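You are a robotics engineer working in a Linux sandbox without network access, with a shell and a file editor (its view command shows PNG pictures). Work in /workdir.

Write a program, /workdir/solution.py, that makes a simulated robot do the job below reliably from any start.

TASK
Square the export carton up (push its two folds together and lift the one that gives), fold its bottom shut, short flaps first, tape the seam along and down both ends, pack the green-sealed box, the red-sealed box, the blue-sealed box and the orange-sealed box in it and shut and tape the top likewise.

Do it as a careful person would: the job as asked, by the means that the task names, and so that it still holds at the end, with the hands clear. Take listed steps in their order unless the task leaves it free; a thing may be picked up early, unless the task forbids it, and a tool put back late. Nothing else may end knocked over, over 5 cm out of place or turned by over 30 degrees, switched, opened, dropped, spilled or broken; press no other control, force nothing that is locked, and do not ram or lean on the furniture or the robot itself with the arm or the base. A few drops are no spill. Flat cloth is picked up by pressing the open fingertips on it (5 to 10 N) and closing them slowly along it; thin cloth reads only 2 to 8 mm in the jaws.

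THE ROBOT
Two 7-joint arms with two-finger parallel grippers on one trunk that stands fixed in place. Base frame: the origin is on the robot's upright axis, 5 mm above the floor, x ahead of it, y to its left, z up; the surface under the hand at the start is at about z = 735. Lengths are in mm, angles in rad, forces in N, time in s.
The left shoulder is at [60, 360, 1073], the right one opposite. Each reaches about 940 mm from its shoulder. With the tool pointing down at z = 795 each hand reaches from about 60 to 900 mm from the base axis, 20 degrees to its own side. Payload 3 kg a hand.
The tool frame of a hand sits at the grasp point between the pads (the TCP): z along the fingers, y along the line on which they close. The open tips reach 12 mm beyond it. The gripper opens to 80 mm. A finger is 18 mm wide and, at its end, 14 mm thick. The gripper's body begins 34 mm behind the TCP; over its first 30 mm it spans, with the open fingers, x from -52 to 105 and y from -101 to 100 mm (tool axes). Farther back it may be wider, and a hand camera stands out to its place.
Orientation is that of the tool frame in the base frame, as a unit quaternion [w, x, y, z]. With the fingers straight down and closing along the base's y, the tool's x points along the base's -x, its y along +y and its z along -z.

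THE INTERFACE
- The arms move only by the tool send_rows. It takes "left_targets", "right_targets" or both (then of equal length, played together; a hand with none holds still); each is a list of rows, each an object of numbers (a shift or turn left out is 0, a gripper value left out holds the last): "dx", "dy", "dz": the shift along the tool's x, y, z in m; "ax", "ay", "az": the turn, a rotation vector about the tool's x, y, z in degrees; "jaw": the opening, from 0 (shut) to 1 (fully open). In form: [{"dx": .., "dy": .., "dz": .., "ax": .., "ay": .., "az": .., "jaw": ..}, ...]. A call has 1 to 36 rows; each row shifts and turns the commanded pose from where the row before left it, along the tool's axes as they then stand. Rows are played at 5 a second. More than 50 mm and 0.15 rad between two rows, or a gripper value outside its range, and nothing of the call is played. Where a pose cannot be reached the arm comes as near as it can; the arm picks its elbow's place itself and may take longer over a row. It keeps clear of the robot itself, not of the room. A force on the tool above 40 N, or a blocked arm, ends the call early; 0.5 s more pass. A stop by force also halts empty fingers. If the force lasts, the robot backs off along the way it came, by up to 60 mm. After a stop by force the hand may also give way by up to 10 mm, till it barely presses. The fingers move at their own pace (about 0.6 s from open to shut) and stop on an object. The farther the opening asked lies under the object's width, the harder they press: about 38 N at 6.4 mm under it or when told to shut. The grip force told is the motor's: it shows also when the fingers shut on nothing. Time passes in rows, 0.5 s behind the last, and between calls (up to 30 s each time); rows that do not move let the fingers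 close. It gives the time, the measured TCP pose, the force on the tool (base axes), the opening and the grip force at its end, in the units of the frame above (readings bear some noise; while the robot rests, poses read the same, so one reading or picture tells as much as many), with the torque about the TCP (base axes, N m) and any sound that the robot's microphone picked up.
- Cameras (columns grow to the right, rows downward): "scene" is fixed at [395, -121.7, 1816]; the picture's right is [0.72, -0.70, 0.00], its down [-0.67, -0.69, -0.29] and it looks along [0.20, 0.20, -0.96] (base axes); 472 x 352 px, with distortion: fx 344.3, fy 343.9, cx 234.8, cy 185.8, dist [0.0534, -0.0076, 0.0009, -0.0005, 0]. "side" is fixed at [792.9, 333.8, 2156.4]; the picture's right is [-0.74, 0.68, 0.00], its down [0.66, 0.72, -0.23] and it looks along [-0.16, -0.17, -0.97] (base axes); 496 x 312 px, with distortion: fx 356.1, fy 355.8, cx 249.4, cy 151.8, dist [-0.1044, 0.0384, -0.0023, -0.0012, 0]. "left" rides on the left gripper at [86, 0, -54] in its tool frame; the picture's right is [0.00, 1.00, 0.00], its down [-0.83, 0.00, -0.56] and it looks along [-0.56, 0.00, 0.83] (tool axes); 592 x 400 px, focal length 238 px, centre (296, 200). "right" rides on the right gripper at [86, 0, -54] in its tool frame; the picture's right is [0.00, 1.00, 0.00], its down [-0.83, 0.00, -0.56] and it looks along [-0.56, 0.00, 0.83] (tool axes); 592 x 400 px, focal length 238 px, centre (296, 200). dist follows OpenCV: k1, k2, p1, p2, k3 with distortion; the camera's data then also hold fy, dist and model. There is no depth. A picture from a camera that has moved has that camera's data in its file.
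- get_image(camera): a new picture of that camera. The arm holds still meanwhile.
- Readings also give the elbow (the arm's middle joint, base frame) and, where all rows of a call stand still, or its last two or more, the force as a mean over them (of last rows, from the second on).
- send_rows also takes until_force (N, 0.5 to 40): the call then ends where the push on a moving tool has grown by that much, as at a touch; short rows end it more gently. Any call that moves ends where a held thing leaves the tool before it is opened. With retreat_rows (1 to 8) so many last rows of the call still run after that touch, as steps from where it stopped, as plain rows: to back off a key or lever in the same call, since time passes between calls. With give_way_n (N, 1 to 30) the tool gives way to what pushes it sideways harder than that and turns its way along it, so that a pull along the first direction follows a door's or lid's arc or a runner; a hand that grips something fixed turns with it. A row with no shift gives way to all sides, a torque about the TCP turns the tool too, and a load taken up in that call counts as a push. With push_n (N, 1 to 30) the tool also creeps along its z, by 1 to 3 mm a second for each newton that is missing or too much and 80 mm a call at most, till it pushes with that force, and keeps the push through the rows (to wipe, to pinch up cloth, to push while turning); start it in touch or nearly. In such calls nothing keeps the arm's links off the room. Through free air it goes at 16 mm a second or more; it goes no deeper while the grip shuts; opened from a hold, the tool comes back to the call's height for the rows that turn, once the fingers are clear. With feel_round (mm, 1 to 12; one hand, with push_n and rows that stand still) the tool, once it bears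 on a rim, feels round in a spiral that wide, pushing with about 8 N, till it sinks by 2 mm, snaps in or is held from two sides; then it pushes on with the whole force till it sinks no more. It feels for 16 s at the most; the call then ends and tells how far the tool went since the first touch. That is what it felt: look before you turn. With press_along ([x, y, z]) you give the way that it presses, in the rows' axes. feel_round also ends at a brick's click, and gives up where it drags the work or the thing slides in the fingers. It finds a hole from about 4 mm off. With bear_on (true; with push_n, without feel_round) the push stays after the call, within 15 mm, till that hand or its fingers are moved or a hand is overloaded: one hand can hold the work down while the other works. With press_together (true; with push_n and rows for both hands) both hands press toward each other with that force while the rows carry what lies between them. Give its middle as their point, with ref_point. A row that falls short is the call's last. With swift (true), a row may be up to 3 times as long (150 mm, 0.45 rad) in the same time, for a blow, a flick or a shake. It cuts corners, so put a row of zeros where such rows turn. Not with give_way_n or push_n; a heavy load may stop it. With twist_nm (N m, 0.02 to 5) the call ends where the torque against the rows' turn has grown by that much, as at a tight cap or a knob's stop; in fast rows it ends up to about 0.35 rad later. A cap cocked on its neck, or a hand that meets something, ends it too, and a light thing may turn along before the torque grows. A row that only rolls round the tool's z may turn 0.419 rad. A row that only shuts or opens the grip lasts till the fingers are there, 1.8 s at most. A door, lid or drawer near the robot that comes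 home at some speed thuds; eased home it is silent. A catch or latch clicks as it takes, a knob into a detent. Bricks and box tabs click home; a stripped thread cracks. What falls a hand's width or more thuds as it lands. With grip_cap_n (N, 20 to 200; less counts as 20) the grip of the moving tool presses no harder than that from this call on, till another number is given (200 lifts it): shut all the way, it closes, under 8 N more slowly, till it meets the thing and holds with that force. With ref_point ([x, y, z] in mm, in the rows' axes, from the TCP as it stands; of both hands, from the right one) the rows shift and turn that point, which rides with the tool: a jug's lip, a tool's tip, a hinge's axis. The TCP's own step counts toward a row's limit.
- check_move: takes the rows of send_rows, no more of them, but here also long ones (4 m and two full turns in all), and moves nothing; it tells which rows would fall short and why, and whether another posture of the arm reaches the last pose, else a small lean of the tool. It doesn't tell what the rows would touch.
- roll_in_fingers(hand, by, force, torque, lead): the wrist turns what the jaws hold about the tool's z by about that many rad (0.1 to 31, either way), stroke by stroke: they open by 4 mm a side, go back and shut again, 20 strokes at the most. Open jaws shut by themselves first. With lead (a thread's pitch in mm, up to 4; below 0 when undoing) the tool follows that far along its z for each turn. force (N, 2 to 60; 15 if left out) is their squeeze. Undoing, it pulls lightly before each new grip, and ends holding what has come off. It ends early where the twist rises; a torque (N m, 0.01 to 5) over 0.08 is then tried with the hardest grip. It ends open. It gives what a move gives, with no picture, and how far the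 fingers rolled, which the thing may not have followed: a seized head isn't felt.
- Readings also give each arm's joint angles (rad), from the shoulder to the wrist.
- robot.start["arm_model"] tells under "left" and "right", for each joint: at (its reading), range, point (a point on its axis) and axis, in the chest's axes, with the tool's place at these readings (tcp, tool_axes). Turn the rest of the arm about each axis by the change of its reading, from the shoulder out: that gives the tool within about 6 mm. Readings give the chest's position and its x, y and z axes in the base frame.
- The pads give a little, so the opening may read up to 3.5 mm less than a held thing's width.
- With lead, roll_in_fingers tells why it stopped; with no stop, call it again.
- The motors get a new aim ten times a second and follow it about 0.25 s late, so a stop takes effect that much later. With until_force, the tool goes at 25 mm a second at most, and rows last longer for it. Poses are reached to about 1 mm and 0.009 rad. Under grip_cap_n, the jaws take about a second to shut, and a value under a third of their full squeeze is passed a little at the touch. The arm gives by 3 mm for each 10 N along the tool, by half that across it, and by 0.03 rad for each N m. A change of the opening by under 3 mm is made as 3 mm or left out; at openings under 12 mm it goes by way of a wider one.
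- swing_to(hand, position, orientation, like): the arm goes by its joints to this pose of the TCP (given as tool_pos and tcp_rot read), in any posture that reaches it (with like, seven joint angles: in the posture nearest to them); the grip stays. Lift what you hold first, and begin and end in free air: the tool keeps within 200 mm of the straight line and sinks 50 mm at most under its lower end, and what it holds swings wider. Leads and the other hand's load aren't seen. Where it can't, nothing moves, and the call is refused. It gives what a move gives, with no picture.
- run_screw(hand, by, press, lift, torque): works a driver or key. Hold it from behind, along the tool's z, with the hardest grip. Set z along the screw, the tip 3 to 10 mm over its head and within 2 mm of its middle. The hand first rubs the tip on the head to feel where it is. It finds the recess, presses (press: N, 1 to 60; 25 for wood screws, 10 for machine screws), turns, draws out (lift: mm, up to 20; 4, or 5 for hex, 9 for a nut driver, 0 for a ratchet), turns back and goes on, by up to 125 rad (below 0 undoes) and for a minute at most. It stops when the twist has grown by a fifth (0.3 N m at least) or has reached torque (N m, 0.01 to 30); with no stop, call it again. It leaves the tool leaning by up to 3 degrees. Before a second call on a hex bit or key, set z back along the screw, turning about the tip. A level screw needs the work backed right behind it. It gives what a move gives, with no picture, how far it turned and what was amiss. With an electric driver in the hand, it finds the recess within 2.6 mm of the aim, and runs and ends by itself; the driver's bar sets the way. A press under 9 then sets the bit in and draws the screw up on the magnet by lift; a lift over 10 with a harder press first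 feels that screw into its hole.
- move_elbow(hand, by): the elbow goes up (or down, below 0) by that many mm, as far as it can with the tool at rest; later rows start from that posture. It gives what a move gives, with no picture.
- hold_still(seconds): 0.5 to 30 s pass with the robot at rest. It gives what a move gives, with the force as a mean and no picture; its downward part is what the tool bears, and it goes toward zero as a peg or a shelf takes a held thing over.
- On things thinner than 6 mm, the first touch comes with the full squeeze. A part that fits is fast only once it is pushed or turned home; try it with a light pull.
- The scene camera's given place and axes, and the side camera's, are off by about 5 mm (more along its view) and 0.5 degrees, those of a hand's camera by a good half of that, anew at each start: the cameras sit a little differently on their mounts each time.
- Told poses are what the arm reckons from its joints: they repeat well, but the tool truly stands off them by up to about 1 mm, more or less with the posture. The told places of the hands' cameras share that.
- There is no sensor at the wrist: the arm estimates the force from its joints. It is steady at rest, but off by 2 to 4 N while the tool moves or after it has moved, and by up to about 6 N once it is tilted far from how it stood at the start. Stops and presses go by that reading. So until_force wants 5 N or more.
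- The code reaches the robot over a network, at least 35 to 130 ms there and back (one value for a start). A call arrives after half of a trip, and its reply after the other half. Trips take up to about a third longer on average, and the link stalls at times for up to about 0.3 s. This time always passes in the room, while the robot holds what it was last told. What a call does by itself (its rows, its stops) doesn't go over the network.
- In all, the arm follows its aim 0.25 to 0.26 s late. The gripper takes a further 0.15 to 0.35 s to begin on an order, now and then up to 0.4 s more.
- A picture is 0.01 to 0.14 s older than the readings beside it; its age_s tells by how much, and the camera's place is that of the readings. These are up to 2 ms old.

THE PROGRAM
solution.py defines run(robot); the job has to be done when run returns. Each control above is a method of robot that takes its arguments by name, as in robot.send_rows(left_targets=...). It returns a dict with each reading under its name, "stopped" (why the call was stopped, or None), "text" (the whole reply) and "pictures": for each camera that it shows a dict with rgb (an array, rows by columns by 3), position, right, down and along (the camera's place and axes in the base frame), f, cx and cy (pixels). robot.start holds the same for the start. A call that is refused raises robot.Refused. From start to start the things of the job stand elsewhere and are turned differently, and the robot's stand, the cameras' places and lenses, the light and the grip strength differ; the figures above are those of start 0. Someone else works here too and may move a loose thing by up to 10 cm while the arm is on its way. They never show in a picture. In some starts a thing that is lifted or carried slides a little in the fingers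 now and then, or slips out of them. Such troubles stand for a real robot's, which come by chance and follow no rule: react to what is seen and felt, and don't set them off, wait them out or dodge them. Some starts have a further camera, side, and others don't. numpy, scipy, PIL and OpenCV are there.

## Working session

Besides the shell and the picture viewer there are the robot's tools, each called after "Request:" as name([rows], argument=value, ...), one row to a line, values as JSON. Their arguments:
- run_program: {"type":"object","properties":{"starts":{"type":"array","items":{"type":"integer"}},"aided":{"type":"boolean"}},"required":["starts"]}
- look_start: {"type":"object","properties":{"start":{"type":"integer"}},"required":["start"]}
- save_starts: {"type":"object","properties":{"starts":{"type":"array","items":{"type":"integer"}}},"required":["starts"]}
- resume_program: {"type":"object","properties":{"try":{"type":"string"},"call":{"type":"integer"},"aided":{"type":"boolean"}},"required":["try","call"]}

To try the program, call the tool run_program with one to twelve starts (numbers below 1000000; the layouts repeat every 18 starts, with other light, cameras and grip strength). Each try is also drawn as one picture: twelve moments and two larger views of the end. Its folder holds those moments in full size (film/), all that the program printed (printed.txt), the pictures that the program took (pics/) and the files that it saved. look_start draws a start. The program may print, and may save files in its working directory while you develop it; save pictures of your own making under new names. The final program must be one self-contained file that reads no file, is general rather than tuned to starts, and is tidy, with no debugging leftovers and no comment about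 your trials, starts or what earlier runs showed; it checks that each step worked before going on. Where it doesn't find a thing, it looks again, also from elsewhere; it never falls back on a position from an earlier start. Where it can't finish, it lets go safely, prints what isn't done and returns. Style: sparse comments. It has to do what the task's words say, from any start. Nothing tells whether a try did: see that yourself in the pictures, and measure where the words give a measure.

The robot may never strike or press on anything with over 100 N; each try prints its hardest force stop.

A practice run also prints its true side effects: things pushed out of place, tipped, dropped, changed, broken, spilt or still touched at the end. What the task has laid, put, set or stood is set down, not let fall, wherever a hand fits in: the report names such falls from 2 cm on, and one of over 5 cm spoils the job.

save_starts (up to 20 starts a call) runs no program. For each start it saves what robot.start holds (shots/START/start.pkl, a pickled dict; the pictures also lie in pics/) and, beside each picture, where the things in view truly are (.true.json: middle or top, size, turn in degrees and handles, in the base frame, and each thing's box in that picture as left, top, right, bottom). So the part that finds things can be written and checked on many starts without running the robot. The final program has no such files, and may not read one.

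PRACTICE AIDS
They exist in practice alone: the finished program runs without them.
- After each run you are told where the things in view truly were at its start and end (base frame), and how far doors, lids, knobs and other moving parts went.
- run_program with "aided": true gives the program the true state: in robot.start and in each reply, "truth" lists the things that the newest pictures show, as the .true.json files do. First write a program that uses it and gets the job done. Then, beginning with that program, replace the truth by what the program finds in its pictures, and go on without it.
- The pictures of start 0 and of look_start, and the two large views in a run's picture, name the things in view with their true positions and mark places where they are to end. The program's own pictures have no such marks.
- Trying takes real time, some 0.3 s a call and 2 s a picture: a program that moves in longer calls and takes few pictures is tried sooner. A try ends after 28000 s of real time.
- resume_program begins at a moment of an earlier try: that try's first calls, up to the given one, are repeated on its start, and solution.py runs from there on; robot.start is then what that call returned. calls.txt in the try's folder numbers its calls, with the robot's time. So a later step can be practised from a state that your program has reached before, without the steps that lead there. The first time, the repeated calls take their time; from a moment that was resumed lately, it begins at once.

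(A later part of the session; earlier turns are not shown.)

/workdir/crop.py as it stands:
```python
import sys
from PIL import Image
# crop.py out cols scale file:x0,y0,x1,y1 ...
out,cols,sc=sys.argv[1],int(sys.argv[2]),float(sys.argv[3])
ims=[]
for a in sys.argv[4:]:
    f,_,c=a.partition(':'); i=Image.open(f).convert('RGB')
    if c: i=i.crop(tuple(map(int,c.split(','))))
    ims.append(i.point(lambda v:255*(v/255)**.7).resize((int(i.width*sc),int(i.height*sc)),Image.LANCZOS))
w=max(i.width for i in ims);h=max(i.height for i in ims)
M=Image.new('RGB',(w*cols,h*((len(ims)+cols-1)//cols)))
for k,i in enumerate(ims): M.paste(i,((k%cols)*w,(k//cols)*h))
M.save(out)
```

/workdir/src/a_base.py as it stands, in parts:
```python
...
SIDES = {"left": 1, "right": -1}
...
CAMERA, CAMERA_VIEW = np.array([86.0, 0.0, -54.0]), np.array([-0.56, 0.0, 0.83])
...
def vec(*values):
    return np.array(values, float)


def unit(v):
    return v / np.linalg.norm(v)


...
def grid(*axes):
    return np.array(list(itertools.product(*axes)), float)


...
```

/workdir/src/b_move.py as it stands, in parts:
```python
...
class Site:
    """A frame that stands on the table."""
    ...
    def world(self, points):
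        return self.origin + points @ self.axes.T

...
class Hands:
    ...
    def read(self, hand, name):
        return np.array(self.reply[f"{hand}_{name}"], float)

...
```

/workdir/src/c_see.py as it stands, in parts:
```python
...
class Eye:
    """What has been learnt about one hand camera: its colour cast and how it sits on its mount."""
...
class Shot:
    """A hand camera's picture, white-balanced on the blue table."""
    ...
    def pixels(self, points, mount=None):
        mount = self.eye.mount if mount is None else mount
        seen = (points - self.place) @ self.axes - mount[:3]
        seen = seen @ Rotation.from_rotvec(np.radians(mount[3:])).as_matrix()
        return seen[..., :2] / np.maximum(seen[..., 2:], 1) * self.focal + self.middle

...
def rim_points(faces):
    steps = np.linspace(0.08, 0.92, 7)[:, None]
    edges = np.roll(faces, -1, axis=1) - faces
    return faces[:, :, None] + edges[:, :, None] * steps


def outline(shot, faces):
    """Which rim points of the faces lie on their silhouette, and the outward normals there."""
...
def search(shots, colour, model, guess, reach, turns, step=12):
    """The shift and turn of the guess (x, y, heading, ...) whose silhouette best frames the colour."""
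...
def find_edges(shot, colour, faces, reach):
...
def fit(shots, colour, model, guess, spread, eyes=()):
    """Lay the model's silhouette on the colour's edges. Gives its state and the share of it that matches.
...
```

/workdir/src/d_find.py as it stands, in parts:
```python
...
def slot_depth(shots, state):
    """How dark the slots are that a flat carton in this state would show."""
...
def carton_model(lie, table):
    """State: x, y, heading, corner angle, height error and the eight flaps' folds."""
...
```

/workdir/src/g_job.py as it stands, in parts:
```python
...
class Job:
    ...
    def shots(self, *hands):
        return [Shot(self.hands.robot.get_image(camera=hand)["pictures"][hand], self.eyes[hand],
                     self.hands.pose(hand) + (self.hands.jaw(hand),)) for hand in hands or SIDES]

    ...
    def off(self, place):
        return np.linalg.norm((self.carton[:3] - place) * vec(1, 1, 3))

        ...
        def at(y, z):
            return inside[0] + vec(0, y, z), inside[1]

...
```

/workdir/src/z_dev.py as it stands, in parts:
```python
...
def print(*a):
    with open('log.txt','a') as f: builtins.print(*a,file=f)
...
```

Request:
run_program(starts=[201,202,203,204,205,206])

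```text
start 201: the program ran to its end; ended at 1104 s after 552 calls; force stops 0; side effects: orange-sealed box was let fall 3 cm into its place; picture: runs/134_start201/film.png
truly, at the start (base frame, mm): green-sealed box middle [678.0, -236.0, 813.0], turned -39.0 degrees; export carton inside top [626.0, 270.0, 824.0], turned -102.0 degrees; red-sealed box middle [716.0, -192.0, 813.0], turned -39.0 degrees; blue-sealed box middle [751.0, -146.0, 813.0], turned -39.0 degrees; orange-sealed box middle [789.0, -102.0, 813.0], turned -39.0 degrees; export carton left bottom flap middle [593.0, 308.0, 754.0], turned to 0.0 degrees (shut 90.0, open 0.0); export carton front bottom flap middle [583.0, 279.0, 747.0], turned to 0.0 degrees (shut 90.0, open 0.0); export carton left wall middle [700.0, 285.0, 754.0], turned to 2.0 degrees (shut 90.0, open 0.0); export carton back bottom flap middle [551.0, 133.0, 756.0], turned to 0.0 degrees (shut 90.0, open 0.0); red tape gun middle [629.0, 495.0, 774.0], turned 15.0 degrees; export carton right bottom flap middle [548.0, 103.0, 750.0], turned to -0.0 degrees (shut 90.0, open 0.0); export carton back wall middle [662.0, 109.0, 756.0], turned to 178.0 degrees (shut 90.0, open 0.0); export carton left top flap middle [808.0, 261.0, 754.0], turned to 0.0 degrees (shut 90.0, open 0.0); export carton right wall middle [656.0, 79.0, 750.0], turned to 2.0 degrees (shut 90.0, open 0.0); export carton front top flap middle [805.0, 231.0, 747.0], turned to 0.0 degrees (shut 90.0, open 0.0); export carton back top flap middle [774.0, 85.0, 756.0], turned to 0.0 degrees (shut 90.0, open 0.0)
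truly, at the end (base frame, mm): export carton middle [496.0, -46.0, 823.0], turned 170.0 degrees; green-sealed box middle [521.0, 85.0, 816.0], turned -10.0 degrees; export carton inside top [509.0, 29.0, 753.0], turned 170.0 degrees; red-sealed box middle [517.0, 60.0, 816.0], turned -10.0 degrees; blue-sealed box middle [509.0, 14.0, 816.0], turned -10.0 degrees; orange-sealed box middle [792.0, -105.0, 813.0], turned -39.0 degrees; export carton back top flap middle [512.0, 68.0, 898.0], turned to 90.2 degrees (shut 90.0, open 0.0); export carton front top flap middle [502.0, -9.0, 898.0], turned to 90.2 degrees (shut 90.0, open 0.0); export carton left top flap middle [575.0, 17.0, 895.0], turned to 89.9 degrees (shut 90.0, open 0.0); export carton right top flap middle [440.0, 42.0, 895.0], turned to 89.9 degrees (shut 90.0, open 0.0); export carton back wall middle [519.0, 106.0, 823.0], turned to 91.2 degrees (shut 90.0, open 0.0); export carton right wall middle [402.0, 47.0, 823.0], turned to 88.8 degrees (shut 90.0, open 0.0); export carton left wall middle [613.0, 12.0, 823.0], turned to 88.8 degrees (shut 90.0, open 0.0); export carton back bottom flap middle [512.0, 68.0, 747.0], turned to 90.0 degrees (shut 90.0, open 0.0); export carton front bottom flap middle [502.0, -9.0, 747.0], turned to 90.0 degrees (shut 90.0, open 0.0); export carton left bottom flap middle [575.0, 17.0, 751.0], turned to 89.7 degrees (shut 90.0, open 0.0)
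truly, parts that move: export carton left bottom flap turns from 90 (shut) to 0 (open) degrees: 0 at the start, 0 to 141.4 on the way, 89.7 at the end; export carton front bottom flap turns from 90 (shut) to 0 (open) degrees: 0 at the start, -90.8 to 90.3 on the way, 90 at the end; export carton left wall turns from 90 (shut) to 0 (open) degrees: 2 at the start, 2 to 135 on the way, 88.8 at the end; export carton back bottom flap turns from 90 (shut) to 0 (open) degrees: 0 at the start, -91.7 to 90.3 on the way, 90 at the end; export carton right bottom flap turns from 90 (shut) to 0 (open) degrees: -0 at the start, -0 to 140.8 on the way, 89.8 at the end; export carton back wall turns from 90 (shut) to 0 (open) degrees: 178 at the start, 45 to 178 on the way, 91.2 at the end; export carton left top flap turns from 90 (shut) to 0 (open) degrees: 0 at the start, 0 to 94.8 on the way, 89.9 at the end; export carton right wall turns from 90 (shut) to 0 (open) degrees: 2 at the start, 2 to 89.4 on the way, 88.8 at the end
Trying to tape the bottom: stopped in row 6 (left hand): the held thing left the tool; the commanded pose is now the measured one
Trying to pack the orange-sealed box: stopped in row 6 (right hand): the held thing left the tool; the commanded pose is now the measured one
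The carton is packed and taped.

start 202: the program ran to its end; ended at 1080 s after 518 calls; force stops 0; side effects: none; picture: runs/134_start202/film.png
truly, at the start (base frame, mm): green-sealed box middle [700.0, -342.0, 800.0], turned 34.0 degrees; export carton inside top [524.0, 155.0, 812.0], turned -155.0 degrees; red-sealed box middle [670.0, -293.0, 800.0], turned 34.0 degrees; blue-sealed box middle [636.0, -246.0, 800.0], turned 34.0 degrees; orange-sealed box middle [606.0, -196.0, 800.0], turned 34.0 degrees; ribbed foam stand middle [652.0, -270.0, 750.0], turned 34.0 degrees; export carton back top flap middle [465.0, -75.0, 744.0], turned to 0.0 degrees (shut 90.0, open 0.0); export carton right top flap middle [436.0, -84.0, 738.0], turned to -0.0 degrees (shut 90.0, open 0.0); export carton left wall middle [581.0, 104.0, 742.0], turned to 2.0 degrees (shut 90.0, open 0.0); export carton left bottom flap middle [534.0, 204.0, 742.0], turned to 0.0 degrees (shut 90.0, open 0.0); export carton front bottom flap middle [505.0, 195.0, 735.0], turned to 0.0 degrees (shut 90.0, open 0.0); export carton back wall middle [417.0, 29.0, 744.0], turned to 178.0 degrees (shut 90.0, open 0.0); export carton left top flap middle [627.0, 5.0, 742.0], turned to 0.0 degrees (shut 90.0, open 0.0); export carton front top flap middle [601.0, -12.0, 735.0], turned to 0.0 degrees (shut 90.0, open 0.0); export carton back bottom flap middle [369.0, 132.0, 744.0], turned to 0.0 degrees (shut 90.0, open 0.0); export carton right wall middle [390.0, 16.0, 738.0], turned to 2.0 degrees (shut 90.0, open 0.0)
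truly, at the end (base frame, mm): export carton middle [408.0, -38.0, 811.0], turned 151.0 degrees; green-sealed box middle [477.0, 80.0, 804.0], turned -30.0 degrees; export carton inside top [446.0, 29.0, 741.0], turned 151.0 degrees; red-sealed box middle [465.0, 58.0, 804.0], turned -30.0 degrees; blue-sealed box middle [452.0, 34.0, 804.0], turned -30.0 degrees; orange-sealed box middle [430.0, -5.0, 804.0], turned 150.0 degrees; export carton front top flap middle [427.0, -4.0, 886.0], turned to 90.3 degrees (shut 90.0, open 0.0); export carton back top flap middle [463.0, 64.0, 886.0], turned to 90.1 degrees (shut 90.0, open 0.0); export carton right top flap middle [385.0, 64.0, 882.0], turned to 90.0 degrees (shut 90.0, open 0.0); export carton left top flap middle [505.0, -4.0, 882.0], turned to 90.0 degrees (shut 90.0, open 0.0); export carton back wall middle [482.0, 97.0, 811.0], turned to 90.7 degrees (shut 90.0, open 0.0); export carton right wall middle [352.0, 82.0, 811.0], turned to 89.3 degrees (shut 90.0, open 0.0); export carton left wall middle [538.0, -22.0, 811.0], turned to 89.3 degrees (shut 90.0, open 0.0); export carton front bottom flap middle [427.0, -4.0, 735.0], turned to 90.0 degrees (shut 90.0, open 0.0); export carton back bottom flap middle [463.0, 64.0, 735.0], turned to 90.0 degrees (shut 90.0, open 0.0); export carton left bottom flap middle [505.0, -4.0, 739.0], turned to 89.7 degrees (shut 90.0, open 0.0)
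truly, parts that move: export carton back top flap turns from 90 (shut) to 0 (open) degrees: 0 at the start, -92.1 to 90.3 on the way, 90.1 at the end; export carton right top flap turns from 90 (shut) to 0 (open) degrees: -0 at the start, -0 to 95.5 on the way, 90 at the end; export carton left wall turns from 90 (shut) to 0 (open) degrees: 2 at the start, 2 to 135 on the way, 89.3 at the end; export carton left bottom flap turns from 90 (shut) to 0 (open) degrees: 0 at the start, 0 to 140.8 on the way, 89.7 at the end; export carton front bottom flap turns from 90 (shut) to 0 (open) degrees: 0 at the start, -92.1 to 90.3 on the way, 90 at the end; export carton back wall turns from 90 (shut) to 0 (open) degrees: 178 at the start, 45 to 178 on the way, 90.7 at the end; export carton left top flap turns from 90 (shut) to 0 (open) degrees: 0 at the start, 0 to 94.4 on the way, 90 at the end; export carton front top flap turns from 90 (shut) to 0 (open) degrees: 0 at the start, -91.4 to 90.3 on the way, 90.3 at the end
The carton is packed and taped.

start 203: the program ran to its end; ended at 1085 s after 530 calls; force stops 0; side effects: none; picture: runs/134_start203/film.png
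truly, at the start (base frame, mm): green-sealed box middle [642.0, -141.0, 803.0], turned 147.0 degrees; export carton inside top [571.0, 281.0, 815.0], turned -101.0 degrees; red-sealed box middle [608.0, -188.0, 803.0], turned 147.0 degrees; blue-sealed box middle [578.0, -238.0, 803.0], turned 147.0 degrees; orange-sealed box middle [545.0, -285.0, 803.0], turned 147.0 degrees; ribbed foam stand middle [594.0, -214.0, 753.0], turned 147.0 degrees; export carton left wall middle [645.0, 298.0, 744.0], turned to 2.0 degrees (shut 90.0, open 0.0); export carton left bottom flap middle [537.0, 318.0, 744.0], turned to 0.0 degrees (shut 90.0, open 0.0); export carton left top flap middle [753.0, 278.0, 744.0], turned to 0.0 degrees (shut 90.0, open 0.0); export carton front bottom flap middle [528.0, 289.0, 738.0], turned to 0.0 degrees (shut 90.0, open 0.0); export carton back wall middle [612.0, 121.0, 747.0], turned to 178.0 degrees (shut 90.0, open 0.0); export carton front top flap middle [752.0, 248.0, 738.0], turned to 0.0 degrees (shut 90.0, open 0.0); export carton back bottom flap middle [500.0, 142.0, 747.0], turned to 0.0 degrees (shut 90.0, open 0.0); export carton right wall middle [607.0, 92.0, 740.0], turned to 2.0 degrees (shut 90.0, open 0.0); export carton back top flap middle [724.0, 101.0, 747.0], turned to 0.0 degrees (shut 90.0, open 0.0); export carton right bottom flap middle [499.0, 112.0, 740.0], turned to -0.0 degrees (shut 90.0, open 0.0)
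truly, at the end (base frame, mm): export carton middle [430.0, -17.0, 813.0], turned 154.0 degrees; green-sealed box middle [493.0, 105.0, 807.0], turned 154.0 degrees; red-sealed box middle [480.0, 83.0, 807.0], turned 154.0 degrees; blue-sealed box middle [470.0, 60.0, 807.0], turned 154.0 degrees; orange-sealed box middle [449.0, 18.0, 807.0], turned 154.0 degrees; export carton back top flap middle [479.0, 88.0, 889.0], turned to 90.2 degrees (shut 90.0, open 0.0); export carton front top flap middle [447.0, 17.0, 889.0], turned to 90.3 degrees (shut 90.0, open 0.0); export carton left top flap middle [524.0, 22.0, 885.0], turned to 89.9 degrees (shut 90.0, open 0.0); export carton right top flap middle [401.0, 83.0, 885.0], turned to 89.9 degrees (shut 90.0, open 0.0); export carton back wall middle [495.0, 122.0, 813.0], turned to 91.1 degrees (shut 90.0, open 0.0); export carton left wall middle [559.0, 6.0, 813.0], turned to 88.9 degrees (shut 90.0, open 0.0); export carton right wall middle [367.0, 100.0, 813.0], turned to 88.9 degrees (shut 90.0, open 0.0); export carton back bottom flap middle [479.0, 88.0, 738.0], turned to 90.0 degrees (shut 90.0, open 0.0); export carton front bottom flap middle [447.0, 17.0, 738.0], turned to 90.0 degrees (shut 90.0, open 0.0); export carton left bottom flap middle [524.0, 22.0, 742.0], turned to 89.7 degrees (shut 90.0, open 0.0); ribbed foam stand middle [594.0, -214.0, 753.0], turned 147.0 degrees
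truly, parts that move: export carton left wall turns from 90 (shut) to 0 (open) degrees: 2 at the start, 2 to 135 on the way, 88.9 at the end; export carton left bottom flap turns from 90 (shut) to 0 (open) degrees: 0 at the start, 0 to 141.2 on the way, 89.7 at the end; export carton left top flap turns from 90 (shut) to 0 (open) degrees: 0 at the start, 0 to 95 on the way, 89.9 at the end; export carton front bottom flap turns from 90 (shut) to 0 (open) degrees: 0 at the start, -91.6 to 90.3 on the way, 90 at the end; export carton back wall turns from 90 (shut) to 0 (open) degrees: 178 at the start, 45 to 178 on the way, 91.1 at the end; export carton front top flap turns from 90 (shut) to 0 (open) degrees: 0 at the start, -91.4 to 90.3 on the way, 90.3 at the end; export carton back bottom flap turns from 90 (shut) to 0 (open) degrees: 0 at the start, -91.5 to 90.3 on the way, 90 at the end; export carton right wall turns from 90 (shut) to 0 (open) degrees: 2 at the start, 2 to 89.3 on the way, 88.9 at the end
The carton is packed and taped.

start 204: the program ran to its end; ended at 1139 s after 551 calls; force stops 0; side effects: none; picture: runs/134_start204/film.png
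truly, at the start (base frame, mm): green-sealed box middle [840.0, 66.0, 801.0], turned 176.0 degrees; export carton inside top [631.0, 143.0, 812.0], turned 177.0 degrees; red-sealed box middle [834.0, 9.0, 801.0], turned 176.0 degrees; blue-sealed box middle [831.0, -49.0, 801.0], turned 176.0 degrees; orange-sealed box middle [825.0, -107.0, 801.0], turned 176.0 degrees; export carton back bottom flap middle [484.0, 196.0, 744.0], turned to 0.0 degrees (shut 90.0, open 0.0); export carton front bottom flap middle [633.0, 188.0, 735.0], turned to 0.0 degrees (shut 90.0, open 0.0); export carton left bottom flap middle [663.0, 182.0, 742.0], turned to 0.0 degrees (shut 90.0, open 0.0); export carton back wall middle [477.0, 82.0, 744.0], turned to 178.0 degrees (shut 90.0, open 0.0); export carton left wall middle [657.0, 72.0, 742.0], turned to 2.0 degrees (shut 90.0, open 0.0); export carton back top flap middle [471.0, -31.0, 744.0], turned to 0.0 degrees (shut 90.0, open 0.0); export carton right top flap middle [441.0, -26.0, 738.0], turned to -0.0 degrees (shut 90.0, open 0.0)
truly, at the end (base frame, mm): export carton middle [493.0, -37.0, 811.0], turned 167.0 degrees; green-sealed box middle [528.0, 94.0, 804.0], turned -14.0 degrees; export carton inside top [511.0, 37.0, 741.0], turned 167.0 degrees; red-sealed box middle [516.0, 71.0, 804.0], turned -14.0 degrees; blue-sealed box middle [518.0, 45.0, 804.0], turned -14.0 degrees; orange-sealed box middle [507.0, 1.0, 804.0], turned -14.0 degrees; export carton back top flap middle [517.0, 76.0, 886.0], turned to 90.2 degrees (shut 90.0, open 0.0); export carton front top flap middle [502.0, 0.0, 886.0], turned to 90.2 degrees (shut 90.0, open 0.0); export carton left top flap middle [577.0, 21.0, 883.0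], turned to 89.9 degrees (shut 90.0, open 0.0); export carton right top flap middle [443.0, 54.0, 883.0], turned to 89.9 degrees (shut 90.0, open 0.0); export carton back wall middle [526.0, 113.0, 811.0], turned to 91.0 degrees (shut 90.0, open 0.0); export carton right wall middle [406.0, 62.0, 811.0], turned to 89.0 degrees (shut 90.0, open 0.0); export carton left wall middle [614.0, 13.0, 811.0], turned to 89.0 degrees (shut 90.0, open 0.0); export carton back bottom flap middle [517.0, 76.0, 735.0], turned to 90.0 degrees (shut 90.0, open 0.0); export carton front bottom flap middle [502.0, 0.0, 735.0], turned to 90.0 degrees (shut 90.0, open 0.0); export carton left bottom flap middle [577.0, 21.0, 739.0], turned to 89.7 degrees (shut 90.0, open 0.0)
truly, parts that move: export carton back bottom flap turns from 90 (shut) to 0 (open) degrees: 0 at the start, -91.8 to 90.3 on the way, 90 at the end; export carton front bottom flap turns from 90 (shut) to 0 (open) degrees: 0 at the start, -90.6 to 90.3 on the way, 90 at the end; export carton left bottom flap turns from 90 (shut) to 0 (open) degrees: 0 at the start, 0 to 143 on the way, 89.7 at the end; export carton back wall turns from 90 (shut) to 0 (open) degrees: 178 at the start, 45 to 178 on the way, 91 at the end; export carton left wall turns from 90 (shut) to 0 (open) degrees: 2 at the start, 2 to 135 on the way, 89 at the end; export carton back top flap turns from 90 (shut) to 0 (open) degrees: 0 at the start, -91.3 to 90.3 on the way, 90.2 at the end; export carton right top flap turns from 90 (shut) to 0 (open) degrees: -0 at the start, -0.1 to 95.3 on the way, 89.9 at the end; export carton front top flap turns from 90 (shut) to 0 (open) degrees: 0 at the start, -91 to 90.3 on the way, 90.2 at the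 end
Trying to pack the orange-sealed box: stopped in row 5 (right hand): the held thing left the tool; the commanded pose is now the measured one
The carton is packed and taped.

start 205: the program ran to its end; ended at 1102 s after 539 calls; force stops 0; side effects: none; picture: runs/134_start205/film.png
truly, at the start (base frame, mm): green-sealed box middle [684.0, -241.0, 816.0], turned 103.0 degrees; export carton inside top [646.0, 157.0, 827.0], turned 166.0 degrees; red-sealed box middle [627.0, -252.0, 816.0], turned 103.0 degrees; blue-sealed box middle [571.0, -267.0, 816.0], turned 103.0 degrees; orange-sealed box middle [514.0, -277.0, 816.0], turned 103.0 degrees; export carton left bottom flap middle [685.0, 189.0, 757.0], turned to 0.0 degrees (shut 90.0, open 0.0); export carton front bottom flap middle [657.0, 200.0, 750.0], turned to 0.0 degrees (shut 90.0, open 0.0); export carton back bottom flap middle [512.0, 237.0, 759.0], turned to 0.0 degrees (shut 90.0, open 0.0); red tape gun middle [573.0, 388.0, 777.0], turned 17.0 degrees; export carton left wall middle [658.0, 83.0, 757.0], turned to 2.0 degrees (shut 90.0, open 0.0); export carton back wall middle [484.0, 127.0, 759.0], turned to 178.0 degrees (shut 90.0, open 0.0); carton leaflet middle [927.0, 57.0, 881.0], turned -83.0 degrees; ribbed foam stand middle [599.0, -260.0, 765.0], turned 103.0 degrees; export carton left top flap middle [631.0, -24.0, 757.0], turned to 0.0 degrees (shut 90.0, open 0.0); export carton front top flap middle [601.0, -20.0, 750.0], turned to 0.0 degrees (shut 90.0, open 0.0); export carton back top flap middle [456.0, 17.0, 759.0], turned to 0.0 degrees (shut 90.0, open 0.0)
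truly, at the end (base frame, mm): export carton middle [409.0, -36.0, 826.0], turned 150.0 degrees; green-sealed box middle [478.0, 80.0, 819.0], turned 150.0 degrees; export carton inside top [447.0, 31.0, 756.0], turned 150.0 degrees; red-sealed box middle [464.0, 59.0, 819.0], turned 150.0 degrees; blue-sealed box middle [454.0, 36.0, 819.0], turned 150.0 degrees; orange-sealed box middle [431.0, -3.0, 819.0], turned 150.0 degrees; export carton front top flap middle [428.0, -3.0, 901.0], turned to 90.3 degrees (shut 90.0, open 0.0); export carton back top flap middle [464.0, 65.0, 901.0], turned to 90.2 degrees (shut 90.0, open 0.0); export carton right top flap middle [387.0, 66.0, 898.0], turned to 90.0 degrees (shut 90.0, open 0.0); export carton left top flap middle [506.0, -3.0, 898.0], turned to 90.0 degrees (shut 90.0, open 0.0); export carton back wall middle [483.0, 98.0, 826.0], turned to 91.0 degrees (shut 90.0, open 0.0); export carton right wall middle [354.0, 84.0, 826.0], turned to 89.0 degrees (shut 90.0, open 0.0); export carton left wall middle [539.0, -22.0, 826.0], turned to 89.0 degrees (shut 90.0, open 0.0); export carton front bottom flap middle [428.0, -3.0, 750.0], turned to 90.0 degrees (shut 90.0, open 0.0); export carton back bottom flap middle [464.0, 65.0, 750.0], turned to 90.0 degrees (shut 90.0, open 0.0); export carton left bottom flap middle [506.0, -3.0, 754.0], turned to 89.7 degrees (shut 90.0, open 0.0)
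truly, parts that move: export carton left bottom flap turns from 90 (shut) to 0 (open) degrees: 0 at the start, 0 to 142.7 on the way, 89.7 at the end; export carton front bottom flap turns from 90 (shut) to 0 (open) degrees: 0 at the start, -91.9 to 90.3 on the way, 90 at the end; export carton back bottom flap turns from 90 (shut) to 0 (open) degrees: 0 at the start, -91.7 to 90.3 on the way, 90 at the end; export carton left wall turns from 90 (shut) to 0 (open) degrees: 2 at the start, 2 to 135 on the way, 89 at the end; export carton back wall turns from 90 (shut) to 0 (open) degrees: 178 at the start, 45 to 178 on the way, 91 at the end; export carton left top flap turns from 90 (shut) to 0 (open) degrees: 0 at the start, 0 to 94.7 on the way, 90 at the end; export carton front top flap turns from 90 (shut) to 0 (open) degrees: 0 at the start, -92.2 to 90.3 on the way, 90.3 at the end; export carton back top flap turns from 90 (shut) to 0 (open) degrees: 0 at the start, -91.4 to 90.3 on the way, 90.2 at the end
The carton is packed and taped.

start 206: the program ran to its end; ended at 90 s after 77 calls; force stops 0; side effects: none; picture: runs/134_start206/film.png
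truly, at the start (base frame, mm): green-sealed box middle [700.0, -84.0, 814.0], turned 167.0 degrees; export carton inside top [590.0, 283.0, 825.0], turned -116.0 degrees; red-sealed box middle [684.0, -140.0, 814.0], turned 167.0 degrees; blue-sealed box middle [673.0, -197.0, 814.0], turned 167.0 degrees; orange-sealed box middle [658.0, -253.0, 814.0], turned 167.0 degrees; export carton back bottom flap middle [485.0, 168.0, 758.0], turned to 0.0 degrees (shut 90.0, open 0.0); ribbed foam stand middle [680.0, -169.0, 764.0], turned 167.0 degrees; export carton right bottom flap middle [476.0, 139.0, 751.0], turned to -0.0 degrees (shut 90.0, open 0.0); export carton front bottom flap middle [550.0, 303.0, 749.0], turned to 0.0 degrees (shut 90.0, open 0.0); export carton left bottom flap middle [567.0, 328.0, 755.0], turned to 0.0 degrees (shut 90.0, open 0.0); export carton back wall middle [588.0, 118.0, 758.0], turned to 178.0 degrees (shut 90.0, open 0.0); export carton right wall middle [575.0, 91.0, 751.0], turned to 2.0 degrees (shut 90.0, open 0.0); export carton left wall middle [666.0, 280.0, 755.0], turned to 2.0 degrees (shut 90.0, open 0.0)
truly, at the end (base frame, mm): green-sealed box middle [700.0, -84.0, 814.0], turned 167.0 degrees; export carton inside top [590.0, 283.0, 825.0], turned -116.0 degrees; red-sealed box middle [684.0, -140.0, 814.0], turned 167.0 degrees; blue-sealed box middle [673.0, -197.0, 814.0], turned 167.0 degrees; orange-sealed box middle [658.0, -253.0, 814.0], turned 167.0 degrees; export carton left wall middle [666.0, 280.0, 755.0], turned to 2.0 degrees (shut 90.0, open 0.0); export carton left bottom flap middle [567.0, 328.0, 755.0], turned to 0.0 degrees (shut 90.0, open 0.0); export carton front bottom flap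 middle [550.0, 303.0, 749.0], turned to 0.0 degrees (shut 90.0, open 0.0); export carton back top flap middle [690.0, 69.0, 758.0], turned to 0.0 degrees (shut 90.0, open 0.0); export carton right wall middle [575.0, 91.0, 751.0], turned to 2.0 degrees (shut 90.0, open 0.0); export carton back wall middle [588.0, 118.0, 758.0], turned to 178.0 degrees (shut 90.0, open 0.0); export carton left top flap middle [765.0, 233.0, 755.0], turned to 0.0 degrees (shut 90.0, open 0.0); export carton back bottom flap middle [485.0, 168.0, 758.0], turned to 0.0 degrees (shut 90.0, open 0.0); ribbed foam stand middle [680.0, -169.0, 764.0], turned 167.0 degrees; export carton front top flap middle [756.0, 204.0, 749.0], turned to 0.0 degrees (shut 90.0, open 0.0); export carton right bottom flap middle [476.0, 139.0, 751.0], turned to -0.0 degrees (shut 90.0, open 0.0)
truly, parts that move: export carton back bottom flap turns from 90 (shut) to 0 (open) degrees: 0 at the start, 0 to 0 on the way, 0 at the end; export carton right bottom flap turns from 90 (shut) to 0 (open) degrees: -0 at the start, -0 to -0 on the way, -0 at the end; export carton front bottom flap turns from 90 (shut) to 0 (open) degrees: 0 at the start, 0 to 0 on the way, 0 at the end; export carton left bottom flap turns from 90 (shut) to 0 (open) degrees: 0 at the start, 0 to 0 on the way, 0 at the end; export carton back wall turns from 90 (shut) to 0 (open) degrees: 178 at the start, 178 to 178 on the way, 178 at the end; export carton right wall turns from 90 (shut) to 0 (open) degrees: 2 at the start, 2 to 2 on the way, 2 at the end; export carton left wall turns from 90 (shut) to 0 (open) degrees: 2 at the start, 2 to 2 on the way, 2 at the end; export carton back top flap turns from 90 (shut) to 0 (open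) degrees: 0 at the start, 0 to 0 on the way, 0 at the end
Trying to find the carton: the views of the flat carton disagree
Trying to find the carton: the views of the flat carton disagree
Trying to find the carton: the views of the flat carton disagree
Trying to find the carton: the views of the flat carton disagree
Trying to find the carton: the views of the flat carton disagree
Trying to find the carton: the views of the flat carton disagree
Not done: find the carton; find the tape gun; find the boxes; choose a place to work; square the carton up; stand it bottom up; spread the long bottom flaps; fold the short bottom flaps; fold the long bottom flaps; tape the bottom; turn the carton over; spread the long top flaps; pack the green-sealed box; pack the red-sealed box; pack the blue-sealed box; pack the orange-sealed box; fold the short top flaps; fold the long top flaps; tape the top
```

```bash
cd /workdir; for d in runs/134_*; do echo "$d: $(cut -c1-130 $d/printed.txt)"; done
```

```text
runs/134_start201: Trying to tape the bottom: stopped in row 6 (left hand): the held thing left the tool; the commanded pose is now the measured one
Trying to pack the orange-sealed box: stopped in row 6 (right hand): the held thing left the tool; the commanded pose is now the m
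The carton is packed and taped.
runs/134_start202: The carton is packed and taped.
runs/134_start203: The carton is packed and taped.
runs/134_start204: Trying to pack the orange-sealed box: stopped in row 5 (right hand): the held thing left the tool; the commanded pose is now the m
The carton is packed and taped.
runs/134_start205: The carton is packed and taped.
runs/134_start206: Trying to find the carton: the views of the flat carton disagree
Trying to find the carton: the views of the flat carton disagree
Trying to find the carton: the views of the flat carton disagree
Trying to find the carton: the views of the flat carton disagree
Trying to find the carton: the views of the flat carton disagree
Trying to find the carton: the views of the flat carton disagree
Not done: find the carton; find the tape gun; find the boxes; choose a place to work; square the carton up; stand it bottom up; sp
```

```bash
cd /workdir && sed -n 1,135p src/c_see.py; grep -n "def find_box" -A40 src/*.py | cut -d- -f3- | head -60; ls runs/134_start206/pics/*.png | head -8
```

```text
# ---------------------------------------------------------------- seeing

COLOUR_BLEED = 0.8


class Eye:
    """What has been learnt about one hand camera: its colour cast and how it sits on its mount."""

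    def __init__(self):
        self.gain = None
        self.mount = np.zeros(6)


class Shot:
    """A hand camera's picture, white-balanced on the blue table."""

    def __init__(self, picture, eye, hand):
        self.eye = eye
        self.place = vec(*picture["position"])
        self.axes = np.c_[picture["right"], picture["down"], picture["along"]]
        self.focal, self.middle = picture["f"], vec(picture["cx"], picture["cy"]) - 0.5
        rgb = cv2.GaussianBlur(np.asarray(picture["rgb"], np.float32), (0, 0), 0.7) + 8
        if eye.gain is None:
            ratio = rgb[..., 0] / rgb[..., 2]
            table = np.median(rgb[ratio < np.percentile(ratio, 40)], axis=0)
            eye.gain = np.float32(vec(0.85, 1.0, 1.14) * table[1] / table)
        self.rgb = rgb * eye.gain
        red, green, blue = np.log(self.rgb).transpose(2, 0, 1)
        self.warm, self.green, self.light = red - blue, green - (red + blue) / 2, green
        self.masks = {"brown": np.clip((self.warm + 0.3) / 0.7, 0, 1), "red": np.clip(self.green / -0.33, 0, 1)}
        self.open = np.zeros(rgb.shape[:2], np.float32)
        self.open[2:-14, 2:-2] = 1
        position, turn, jaw = hand
        finger = np.r_[grid((-12, 11), (-3, 17), (-8, 13)), grid((-14, 14), (2, 31), (-36,))] + Y * jaw / 2
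        for side in (1, -1):
            self.leave_out(position + finger * vec(1, side, 1) @ turn.T)

    def pixels(self, points, mount=None):
        mount = self.eye.mount if mount is None else mount
        seen = (points - self.place) @ self.axes - mount[:3]
        seen = seen @ Rotation.from_rotvec(np.radians(mount[3:])).as_matrix()
        return seen[..., :2] / np.maximum(seen[..., 2:], 1) * self.focal + self.middle

    def at(self, image, points):
        return sample(image, self.pixels(points))

    def leave_out(self, faces):
        cv2.fillConvexPoly(self.open, cv2.convexHull(np.int32(self.pixels(faces.reshape(-1, 3)))), 0)


def sample(image, pixels):
    return ndimage.map_coordinates(image, [pixels[..., 1], pixels[..., 0]], order=1)


def block(low, high):
    corners = grid(*zip(low, high))
    return corners[[[0, 1, 3, 2], [4, 5, 7, 6], [0, 1, 5, 4], [2, 3, 7, 6], [0, 2, 6, 4], [1, 3, 7, 5]]]


def carton_faces(corner, flaps):
    """Both faces of all panels; x along the long walls, y to the top. Flaps: bottom, then top; long first."""
    slant = WIDTH * vec(cos(corner), 0, sin(corner))
    folds = np.array([0 * X, LENGTH * X, LENGTH * X + slant, slant]) - (LENGTH * X + slant) / 2
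    faces = []
    for i in range(4):
        a, b = folds[i], folds[(i + 1) % 4]
        along = unit(b - a)
        out = vec(along[2], 0, -along[0])
        a, b = a + out * BOARD / 2, b + out * BOARD / 2
        hinge = HEIGHT / 2 - BOARD * (i % 2)
        panels = [(a - Y * hinge, b - Y * hinge, 2 * hinge * Y, out)]
        for end, fold in ((-Y, flaps[i]), (Y, flaps[4 + i])):
            panels.append((a + end * hinge + along * BOARD, b + end * hinge - along * BOARD,
                           FLAP * (end * cos(fold) - out * sin(fold)), out * cos(fold) + end * sin(fold)))
        for p, q, span, normal in panels:
            faces += [np.array([p, q, q + span, p + span]) + normal * BOARD * half for half in (0.5, -0.5)]
    return np.array(faces)


def rim_points(faces):
    steps = np.linspace(0.08, 0.92, 7)[:, None]
    edges = np.roll(faces, -1, axis=1) - faces
    return faces[:, :, None] + edges[:, :, None] * steps


def outline(shot, faces):
    """Which rim points of the faces lie on their silhouette, and the outward normals there."""
    points = rim_points(faces)
    rays = faces - shot.place - shot.axes @ shot.eye.mount[:3]
    planes = np.cross(rays, np.roll(rays, -1, axis=1))
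    planes *= -np.sign(np.einsum("fek,fk->fe", planes, rays.mean(axis=1)))[..., None]
    planes /= np.linalg.norm(planes, axis=-1, keepdims=True) + 1e-9
    sight = points - (faces - rays)[0, 0]
    keep = sight @ shot.axes[:, 2] > 20
    for aside in (0.001, 0.016):
        beside = sight / np.linalg.norm(sight, axis=-1, keepdims=True) + planes[:, :, None] * aside
        keep[keep] = ~(np.einsum("nk,fek->nfe", beside[keep], planes) < 0).all(axis=-1).any(axis=-1)
    normals = (planes @ shot.axes)[..., :2]
    normals /= np.linalg.norm(normals, axis=-1, keepdims=True) + 1e-9
    return keep, np.broadcast_to(normals[:, :, None], points.shape[:3] + (2,))[keep]


def search(shots, colour, model, guess, reach, turns, step=12):
    """The shift and turn of the guess (x, y, heading, ...) whose silhouette best frames the colour."""
    steps = np.arange(-(reach // step), reach // step + 1) * step
    shifts = grid(steps, steps, (0,))
    masks = [cv2.GaussianBlur(np.float32(shot.masks[colour] > 0.7) * shot.open, (0, 0), 3) for shot in shots]
    found = []
    for turn in turns:
        state = vec(*guess)
        state[2] += turn
        faces, score = model(state), 0
        for shot, mask in zip(shots, masks):
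            keep, normals = outline(shot, faces)
            pixels = shot.pixels(rim_points(faces)[keep][::2] + shifts[:, None])
            inside, outside = (sample(mask, pixels + normals[::2] * by) for by in (-4, 6))
            score = score + (inside - outside).mean(axis=1)
        state[:2] += shifts[score.argmax(), :2]
        found.append((score.max(), state))
    return max(found, key=lambda entry: entry[0])[1]


def find_edges(shot, colour, faces, reach):
    keep, normals = outline(shot, faces)
    pixels = shot.pixels(rim_points(faces)[keep])
    offsets = np.arange(-reach - 3, reach + 3.1, 0.25)
    profile = sample(shot.masks[colour], pixels[:, None] + normals[:, None] * offsets[:, None])
    drop = (profile[:, 8:-16] - profile[:, 16:-8]) * (profile[:, :-24] > 0.7) * (profile[:, 24:] < 0.62)
    edges = pixels + normals * (offsets[12 + drop.argmax(axis=1), None] - COLOUR_BLEED)
    visible = sample(shot.open, pixels) > 0.99
    good = visible & (drop.max(axis=1) > 0.15) & (sample(shot.open, edges + 2 * normals) > 0.99)
    keep[keep] = good
    return keep, normals[good], edges[good], visible.sum()


src/d_find.py:33:def find_box(shot, seal, near, reach):
    """Middle of the box's top, its heading and how well it matches (0 to 1)."""
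    spots = grid(np.arange(-77.5, 78, 5), np.arange(-17.5, 18, 5), (0,))
    top, middle = abs(spots[:, 1]) < 12, abs(spots[:, 0]) < 25
    spots[:, 1] *= 1.25
    tint, white = seal_mask(shot, seal), white_mask(shot)

    def best(places, turn):
        end = rot(Z, turn) @ X * 55
        promise = shot.at(tint, places) * shot.at(white, places + end) * shot.at(white, places - end)
        places = places[np.argsort(-promise)[:150]]
        pixels = shot.pixels(places[:, None] + spots @ rot(Z, turn).T)
        ends, sides = pixels[:, top & ~middle], pixels[:, ~top & ~middle]
        contrast = sample(shot.light, ends).mean(axis=1) - sample(shot.light, sides).mean(axis=1)
        score = (sample(tint, pixels[:, top & middle]).mean(axis=1) * sample(white, ends).mean(axis=1)
                 * np.tanh(np.maximum(contrast + 0.1, 0) * 2))
        return score.max(), tuple(places[score.argmax()]), turn

    coarse, fine = np.arange(-reach, reach + 1, 6), np.arange(-5, 6, 2)
    around = near + grid(coarse, coarse, (0,))
    _, place, turn = max(best(around, turn) for turn in range(0, 180, 10))
    score, place, turn = max(best(place + grid(fine, fine, (0,)), turn + step) for step in fine)
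    return vec(*place), turn, score


def fit_box(shot, top, turn):
    ends = np.array([block((23 * side, -12.5, 0), (82.5 * side, 12.5, 0))[4] for side in (1, -1)])

    def model(state):
        return Site(*state, top[2]).world(ends)

    guess, palest = vec(*top[:2], turn), shot.rgb.min(axis=2)
    shot.masks["white"] = np.clip(2 * palest / shot.at(palest, model(guess).mean(axis=1)).mean() - 1, 0, 1)
    state = fit([shot], "white", model, guess, (4, 4, 3))[0]
    return vec(*state[:2], top[2]), state[2]


def tape_tint(shot, site, points):
    """How much warmer in colour a strip through these points is than the board on both sides of it."""
    across = grid((0,), (-16, -12, -8, 8, 12, 16), (0,))
    on, beside = (shot.at(shot.warm, site.world(points[:, None] + across * spread)) for spread in (1, 4))

src/g_job.py:169:    def find_boxes(self):
        self.overview("right")
        shot = self.shots("right")[0]
        found = [find_box(shot, seal, vec(650, -150, self.table + BOX_TOP), 350) for seal in SEALS]
        tops = [top for top, _, score in found if score > 0.3]
        require(tops, "no sealed box is in view")
        near = np.median(tops, axis=0)
        self.view_from_above("right", near)
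        shots = self.shots("right")
        for seal in SEALS:
            self.see_box(shots, seal, near, 260)
        self.survey += shots
        self.overview("right")

    def see_box(self, shots, seal, near, reach):
        top, turn, score = find_box(shots[0], seal, near, reach)
        require(score > 0.35, f"the {seal}-sealed box is not in view")
        self.boxes[seal] = fit_box(shots[0], top, turn)
runs/134_start206/pics/000_left.png
runs/134_start206/pics/000_right.png
runs/134_start206/pics/000_scene.png
runs/134_start206/pics/000_side.png
runs/134_start206/pics/004_left.png
runs/134_start206/pics/005_right.png
runs/134_start206/pics/008_left.png
runs/134_start206/pics/009_right.png
```

```bash
cd /workdir && python3 crop.py v/a.png 3 0.7 $(ls runs/134_start206/pics/*.png | grep -v 000_ | head -6)
```

```text
(no output)
```

View /workdir/v/a.png

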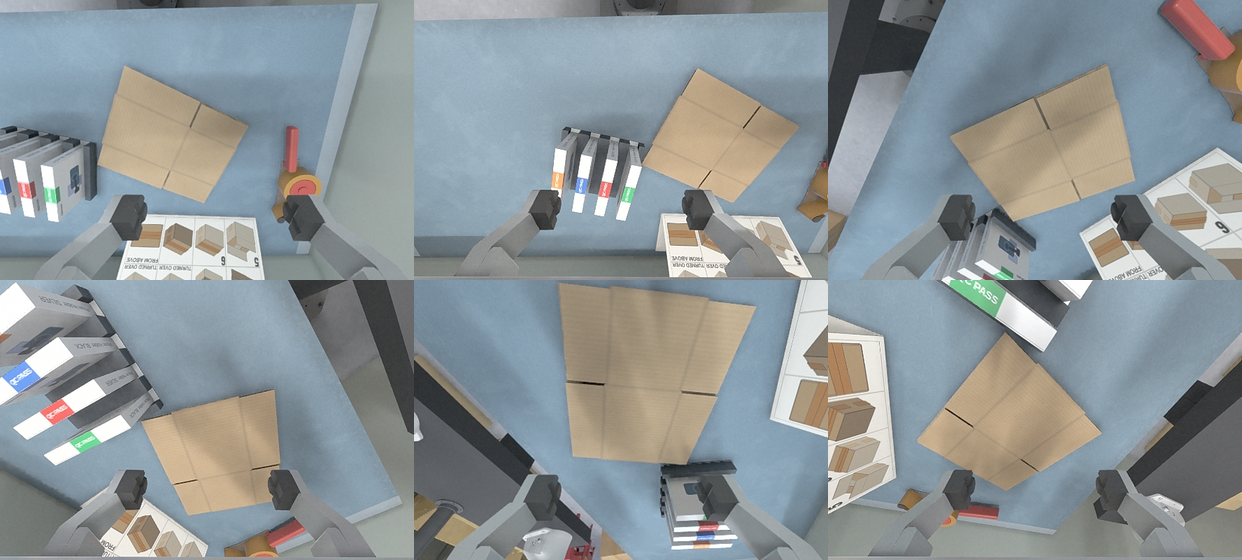

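```bash
cd /workdir && cat runs/134_start206/pics/004_left.json | tr -d ' \n' | cut -c1-600; echo; cat > dev/off.py <<'E'
import glob,json,pickle,time,sys,re
from PIL import Image
exec(''.join(open(f).read() for f in sorted(glob.glob('/workdir/src/[a-y]_*.py'))))
np.set_printoptions(precision=2,suppress=True,linewidth=200)
def load(f,eye,jaw=80):
    p=json.load(open(f[:-3]+'json')); p['rgb']=np.array(Image.open(f).convert('RGB'))
    A=np.c_[p['right'],p['down'],p['along']]; v=unit(CAMERA_VIEW); T=A@np.c_[Y,np.cross(v,Y),v].T
    return Shot(p,eye,(vec(*p['position'])-T@CAMERA,T,jaw))
def pics(d): return [f for f in sorted(glob.glob(f'/workdir/runs/{d}/pics/*.png')) if '/000_' not in f and ('left' in f or 'right' in f)]
def hand_of(f): return 'left' if 'left' in f else 'right'
E
cat > dev/t14.py <<'E'
exec(open('/workdir/dev/off.py').read())
def go(d,draw=False):
    eyes={h:Eye() for h in SIDES}; shots=[load(f,eyes[hand_of(f)]) for f in pics(d)[:6]]
    model=carton_model('flat',738); spread=np.r_[30,30,10,0,10,np.zeros(8)]
    g=search(shots[:2],'brown',model,np.r_[580,130,0,2.1,0,np.zeros(8)],340,range(-220,-40,6)); s,m=fit(shots[:2],'brown',model,g,spread)
    s[2]=max(s[2]-vec(0,180),key=lambda t:slot_depth(shots[:2],vec(*s[:2],t,738+s[4])))
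    s2,m2=fit(shots,'brown',model,s,spread,list(eyes.values()))
    for e,mt in zip(eyes.values(),s2[13:].reshape(2,6)): e.mount=mt
    per=[];ims=[];w=[]
    for x in shots:
        k,n,f,c=find_edges(x,'brown',model(s2[:13]),5); ms=((x.pixels(rim_points(model(s2[:13]))[k])-f)*n).sum(1); per.append(f'{(abs(ms)<1.5).sum()}/{len(ms)}/{c}')
        w.append(np.median(x.at(x.warm,Site(*s2[:3],748).world(grid(range(-150,151,30),range(-130,131,30),(0,))))))
        im=np.uint8(np.dstack([x.masks['brown']*255]*3)*(.4+.6*x.open[...,None])).copy()
        for p in x.pixels(rim_points(model(s2[:13]))[outline(x,model(s2[:13]))[0]&~k]): cv2.circle(im,tuple(np.int32(p).tolist()),2,(0,0,255),-1)
        ims.append(im)
    print(d,f'{m:.2f} {m2:.2f}',vec(*w),*per*draw)
    if draw: print(s2[:5],s2[13:],[e.gain for e in eyes.values()]); cv2.imwrite('/workdir/v/a.png',cv2.resize(np.vstack([np.hstack(ims[:3]),np.hstack(ims[3:])]),None,fx=.6,fy=.6))
    return m2
if __name__=='__main__': go(sys.argv[1],True)
E
python3 dev/t14.py 134_start206; python3 dev/t14.py 133_start134
```

```text
{"position":[434.5,299.5,1210.4],"right":[0.0032,1.0,-0.0007],"down":[0.9396,-0.0028,0.3423],"along":[0.3423,-0.0017,-0.9396],"f":237.6,"cx":296.0,"cy":200.0,"age_s":0.038}

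134_start206 0.80 0.84 [0.44 0.45 0.44 0.45 0.44 0.45] 69/69/70 57/57/57 57/61/62 60/60/60 46/81/82 82/82/82
[ 620.76  186.13 -115.56    2.1    11.13] [-2.62  1.42  4.53 -0.26 -0.22 -0.19 -0.83 -1.17 -4.99 -0.18 -0.09 -0.1 ] [array([1.06, 1.  , 0.99], dtype=float32), array([1.02, 1.  , 1.02], dtype=float32)]
133_start134 0.71 0.98 [0.43 0.44 0.43 0.45 0.42 0.44] 69/69/70 58/58/58 62/62/63 60/60/60 108/111/111 82/82/82
[ 621.53  186.53 -115.68    2.1     5.7 ] [ 2.51  1.21 -2.47 -0.05  0.13  0.05 -2.75 -1.04  4.24 -0.1  -0.13 -0.11] [array([1.02, 1.  , 1.  ], dtype=float32), array([1.06, 1.  , 0.99], dtype=float32)]
```

```bash
cd /workdir && cat > dev/t15.py <<'E'
exec(open('/workdir/dev/off.py').read())
d='134_start206'
for k0 in (0,6):
  eyes={h:Eye() for h in SIDES}; fs=pics(d)[k0:k0+6]; shots=[load(f,eyes[hand_of(f)]) for f in fs]
  model=carton_model('flat',738); spread=np.r_[30,30,10,0,10,np.zeros(8)]
  s2=np.r_[620.76,186.13,-115.56,2.1,11.13,np.zeros(8)]
  s2,m2=fit(shots,'brown',model,s2,spread,list(eyes.values())); print(m2,s2[:5],s2[13:],[json.load(open(f[:-3]+'json'))['age_s'] for f in fs])
  for e,mt in zip(eyes.values(),s2[13:].reshape(2,6)): e.mount=mt
  for x in shots:
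    k,n,f,c=find_edges(x,'brown',model(s2[:13]),5); ms=((x.pixels(rim_points(model(s2[:13]))[k])-f)*n).sum(1); a=np.int32(np.round(np.degrees(np.arctan2(n[:,1],n[:,0]))/30))*30
    print(x.place,[(int(u),int((a==u).sum()),round(float(np.median(ms[a==u])),1)) for u in np.unique(a) if (a==u).sum()>3])
E
python3 dev/t15.py; sed -n 1,14p runs/134_start206/calls.txt | tr '\n' ';'
```

```text
0.8422273781902552 [ 620.79  186.14 -115.56    2.1    11.22] [-2.61  1.42  4.47 -0.26 -0.22 -0.2  -0.86 -1.13 -5.02 -0.18 -0.08 -0.1 ] [0.038, 0.028, 0.044, 0.014, 0.033, 0.046]
[ 434.5  299.5 1210.4] [(-150, 21, -0.4), (-60, 13, -0.2), (30, 21, -0.2), (120, 14, 0.4)]
[ 434.4 -100.2 1212.4] [(-150, 21, 0.0), (-60, 12, 0.0), (30, 19, 0.0), (120, 5, 0.0)]
[ 454.4  338.9 1097.7] [(-120, 12, 0.2), (0, 20, -1.3), (60, 8, 0.2), (150, 21, -0.2)]
[ 455.   -69.4 1099.3] [(-90, 21, 0.3), (0, 7, -0.2), (90, 17, -0.2), (150, 15, 0.0)]
[ 644.6  354.8 1069.4] [(-90, 36, -2.2), (30, 14, -1.4), (90, 20, -0.2), (180, 12, 0.3)]
[ 644.6  -85.7 1070.7] [(-150, 28, -0.2), (-30, 21, 0.0), (60, 15, -0.2), (120, 18, 0.3)]
0.8401826484018264 [ 620.85  186.04 -115.58    2.1    11.11] [-2.62  1.54  4.26 -0.21 -0.22 -0.16 -1.12 -1.33 -4.71 -0.2  -0.09 -0.09] [0.031, 0.044, 0.047, 0.027, 0.036, 0.039]
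[ 373.9  349.7 1180.3] [(-180, 21, -0.2), (-60, 12, 0.0), (30, 20, -0.4), (120, 8, 0.8)]
[ 374.5  -50.1 1182. ] [(-150, 20, 0.0), (-60, 24, 0.0), (30, 13, 0.0), (120, 6, 0.0)]
[ 457.6  337.3 1096.8] [(-120, 12, 0.0), (0, 20, -1.4), (60, 8, 0.3), (150, 21, 0.0)]
[ 457.8  -71.1 1098.7] [(-90, 21, 0.5), (0, 7, 0.0), (90, 17, 0.0), (150, 16, 0.0)]
[ 647.   354.1 1069.8] [(-90, 39, -2.4), (30, 13, -1.2), (90, 21, 0.0), (180, 12, 0.0)]
[ 647.4  -87.4 1070.7] [(-150, 28, -0.2), (-30, 21, 0.0), (60, 15, 0.0), (120, 18, 0.0)]
1 1.1 s swing_to;2 2.5 s swing_to;3 3.3 s send_rows;4 3.4 s get_image;5 3.5 s get_image;6 6.6 s send_rows;7 6.7 s get_image;8 6.8 s get_image;9 9.2 s send_rows;10 9.2 s get_image;11 9.3 s get_image;12 11.0 s send_rows;13 12.0 s send_rows;14 15.2 s swing_to;
```

```bash
cd /workdir && cat >> dev/t15.py <<'E'
x=shots[4]; k,n,f,c=find_edges(x,'brown',model(s2[:13]),5); im=np.array(Image.open(fs[4]).convert('RGB'))[...,::-1]; S=4
im=cv2.resize(im,None,fx=S,fy=S,interpolation=cv2.INTER_NEAREST)
for p in x.pixels(rim_points(model(s2[:13]))[k]): cv2.circle(im,tuple(np.int32((p+.5)*S).tolist()),2,(0,0,255),-1)
for p in f: cv2.circle(im,tuple(np.int32((p+.5)*S).tolist()),2,(0,255,0),-1)
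cv2.imwrite('/workdir/v/a.png',im[:110*S,195*S:505*S])
E
python3 dev/t15.py >/dev/null
```

```text
(no output)
```

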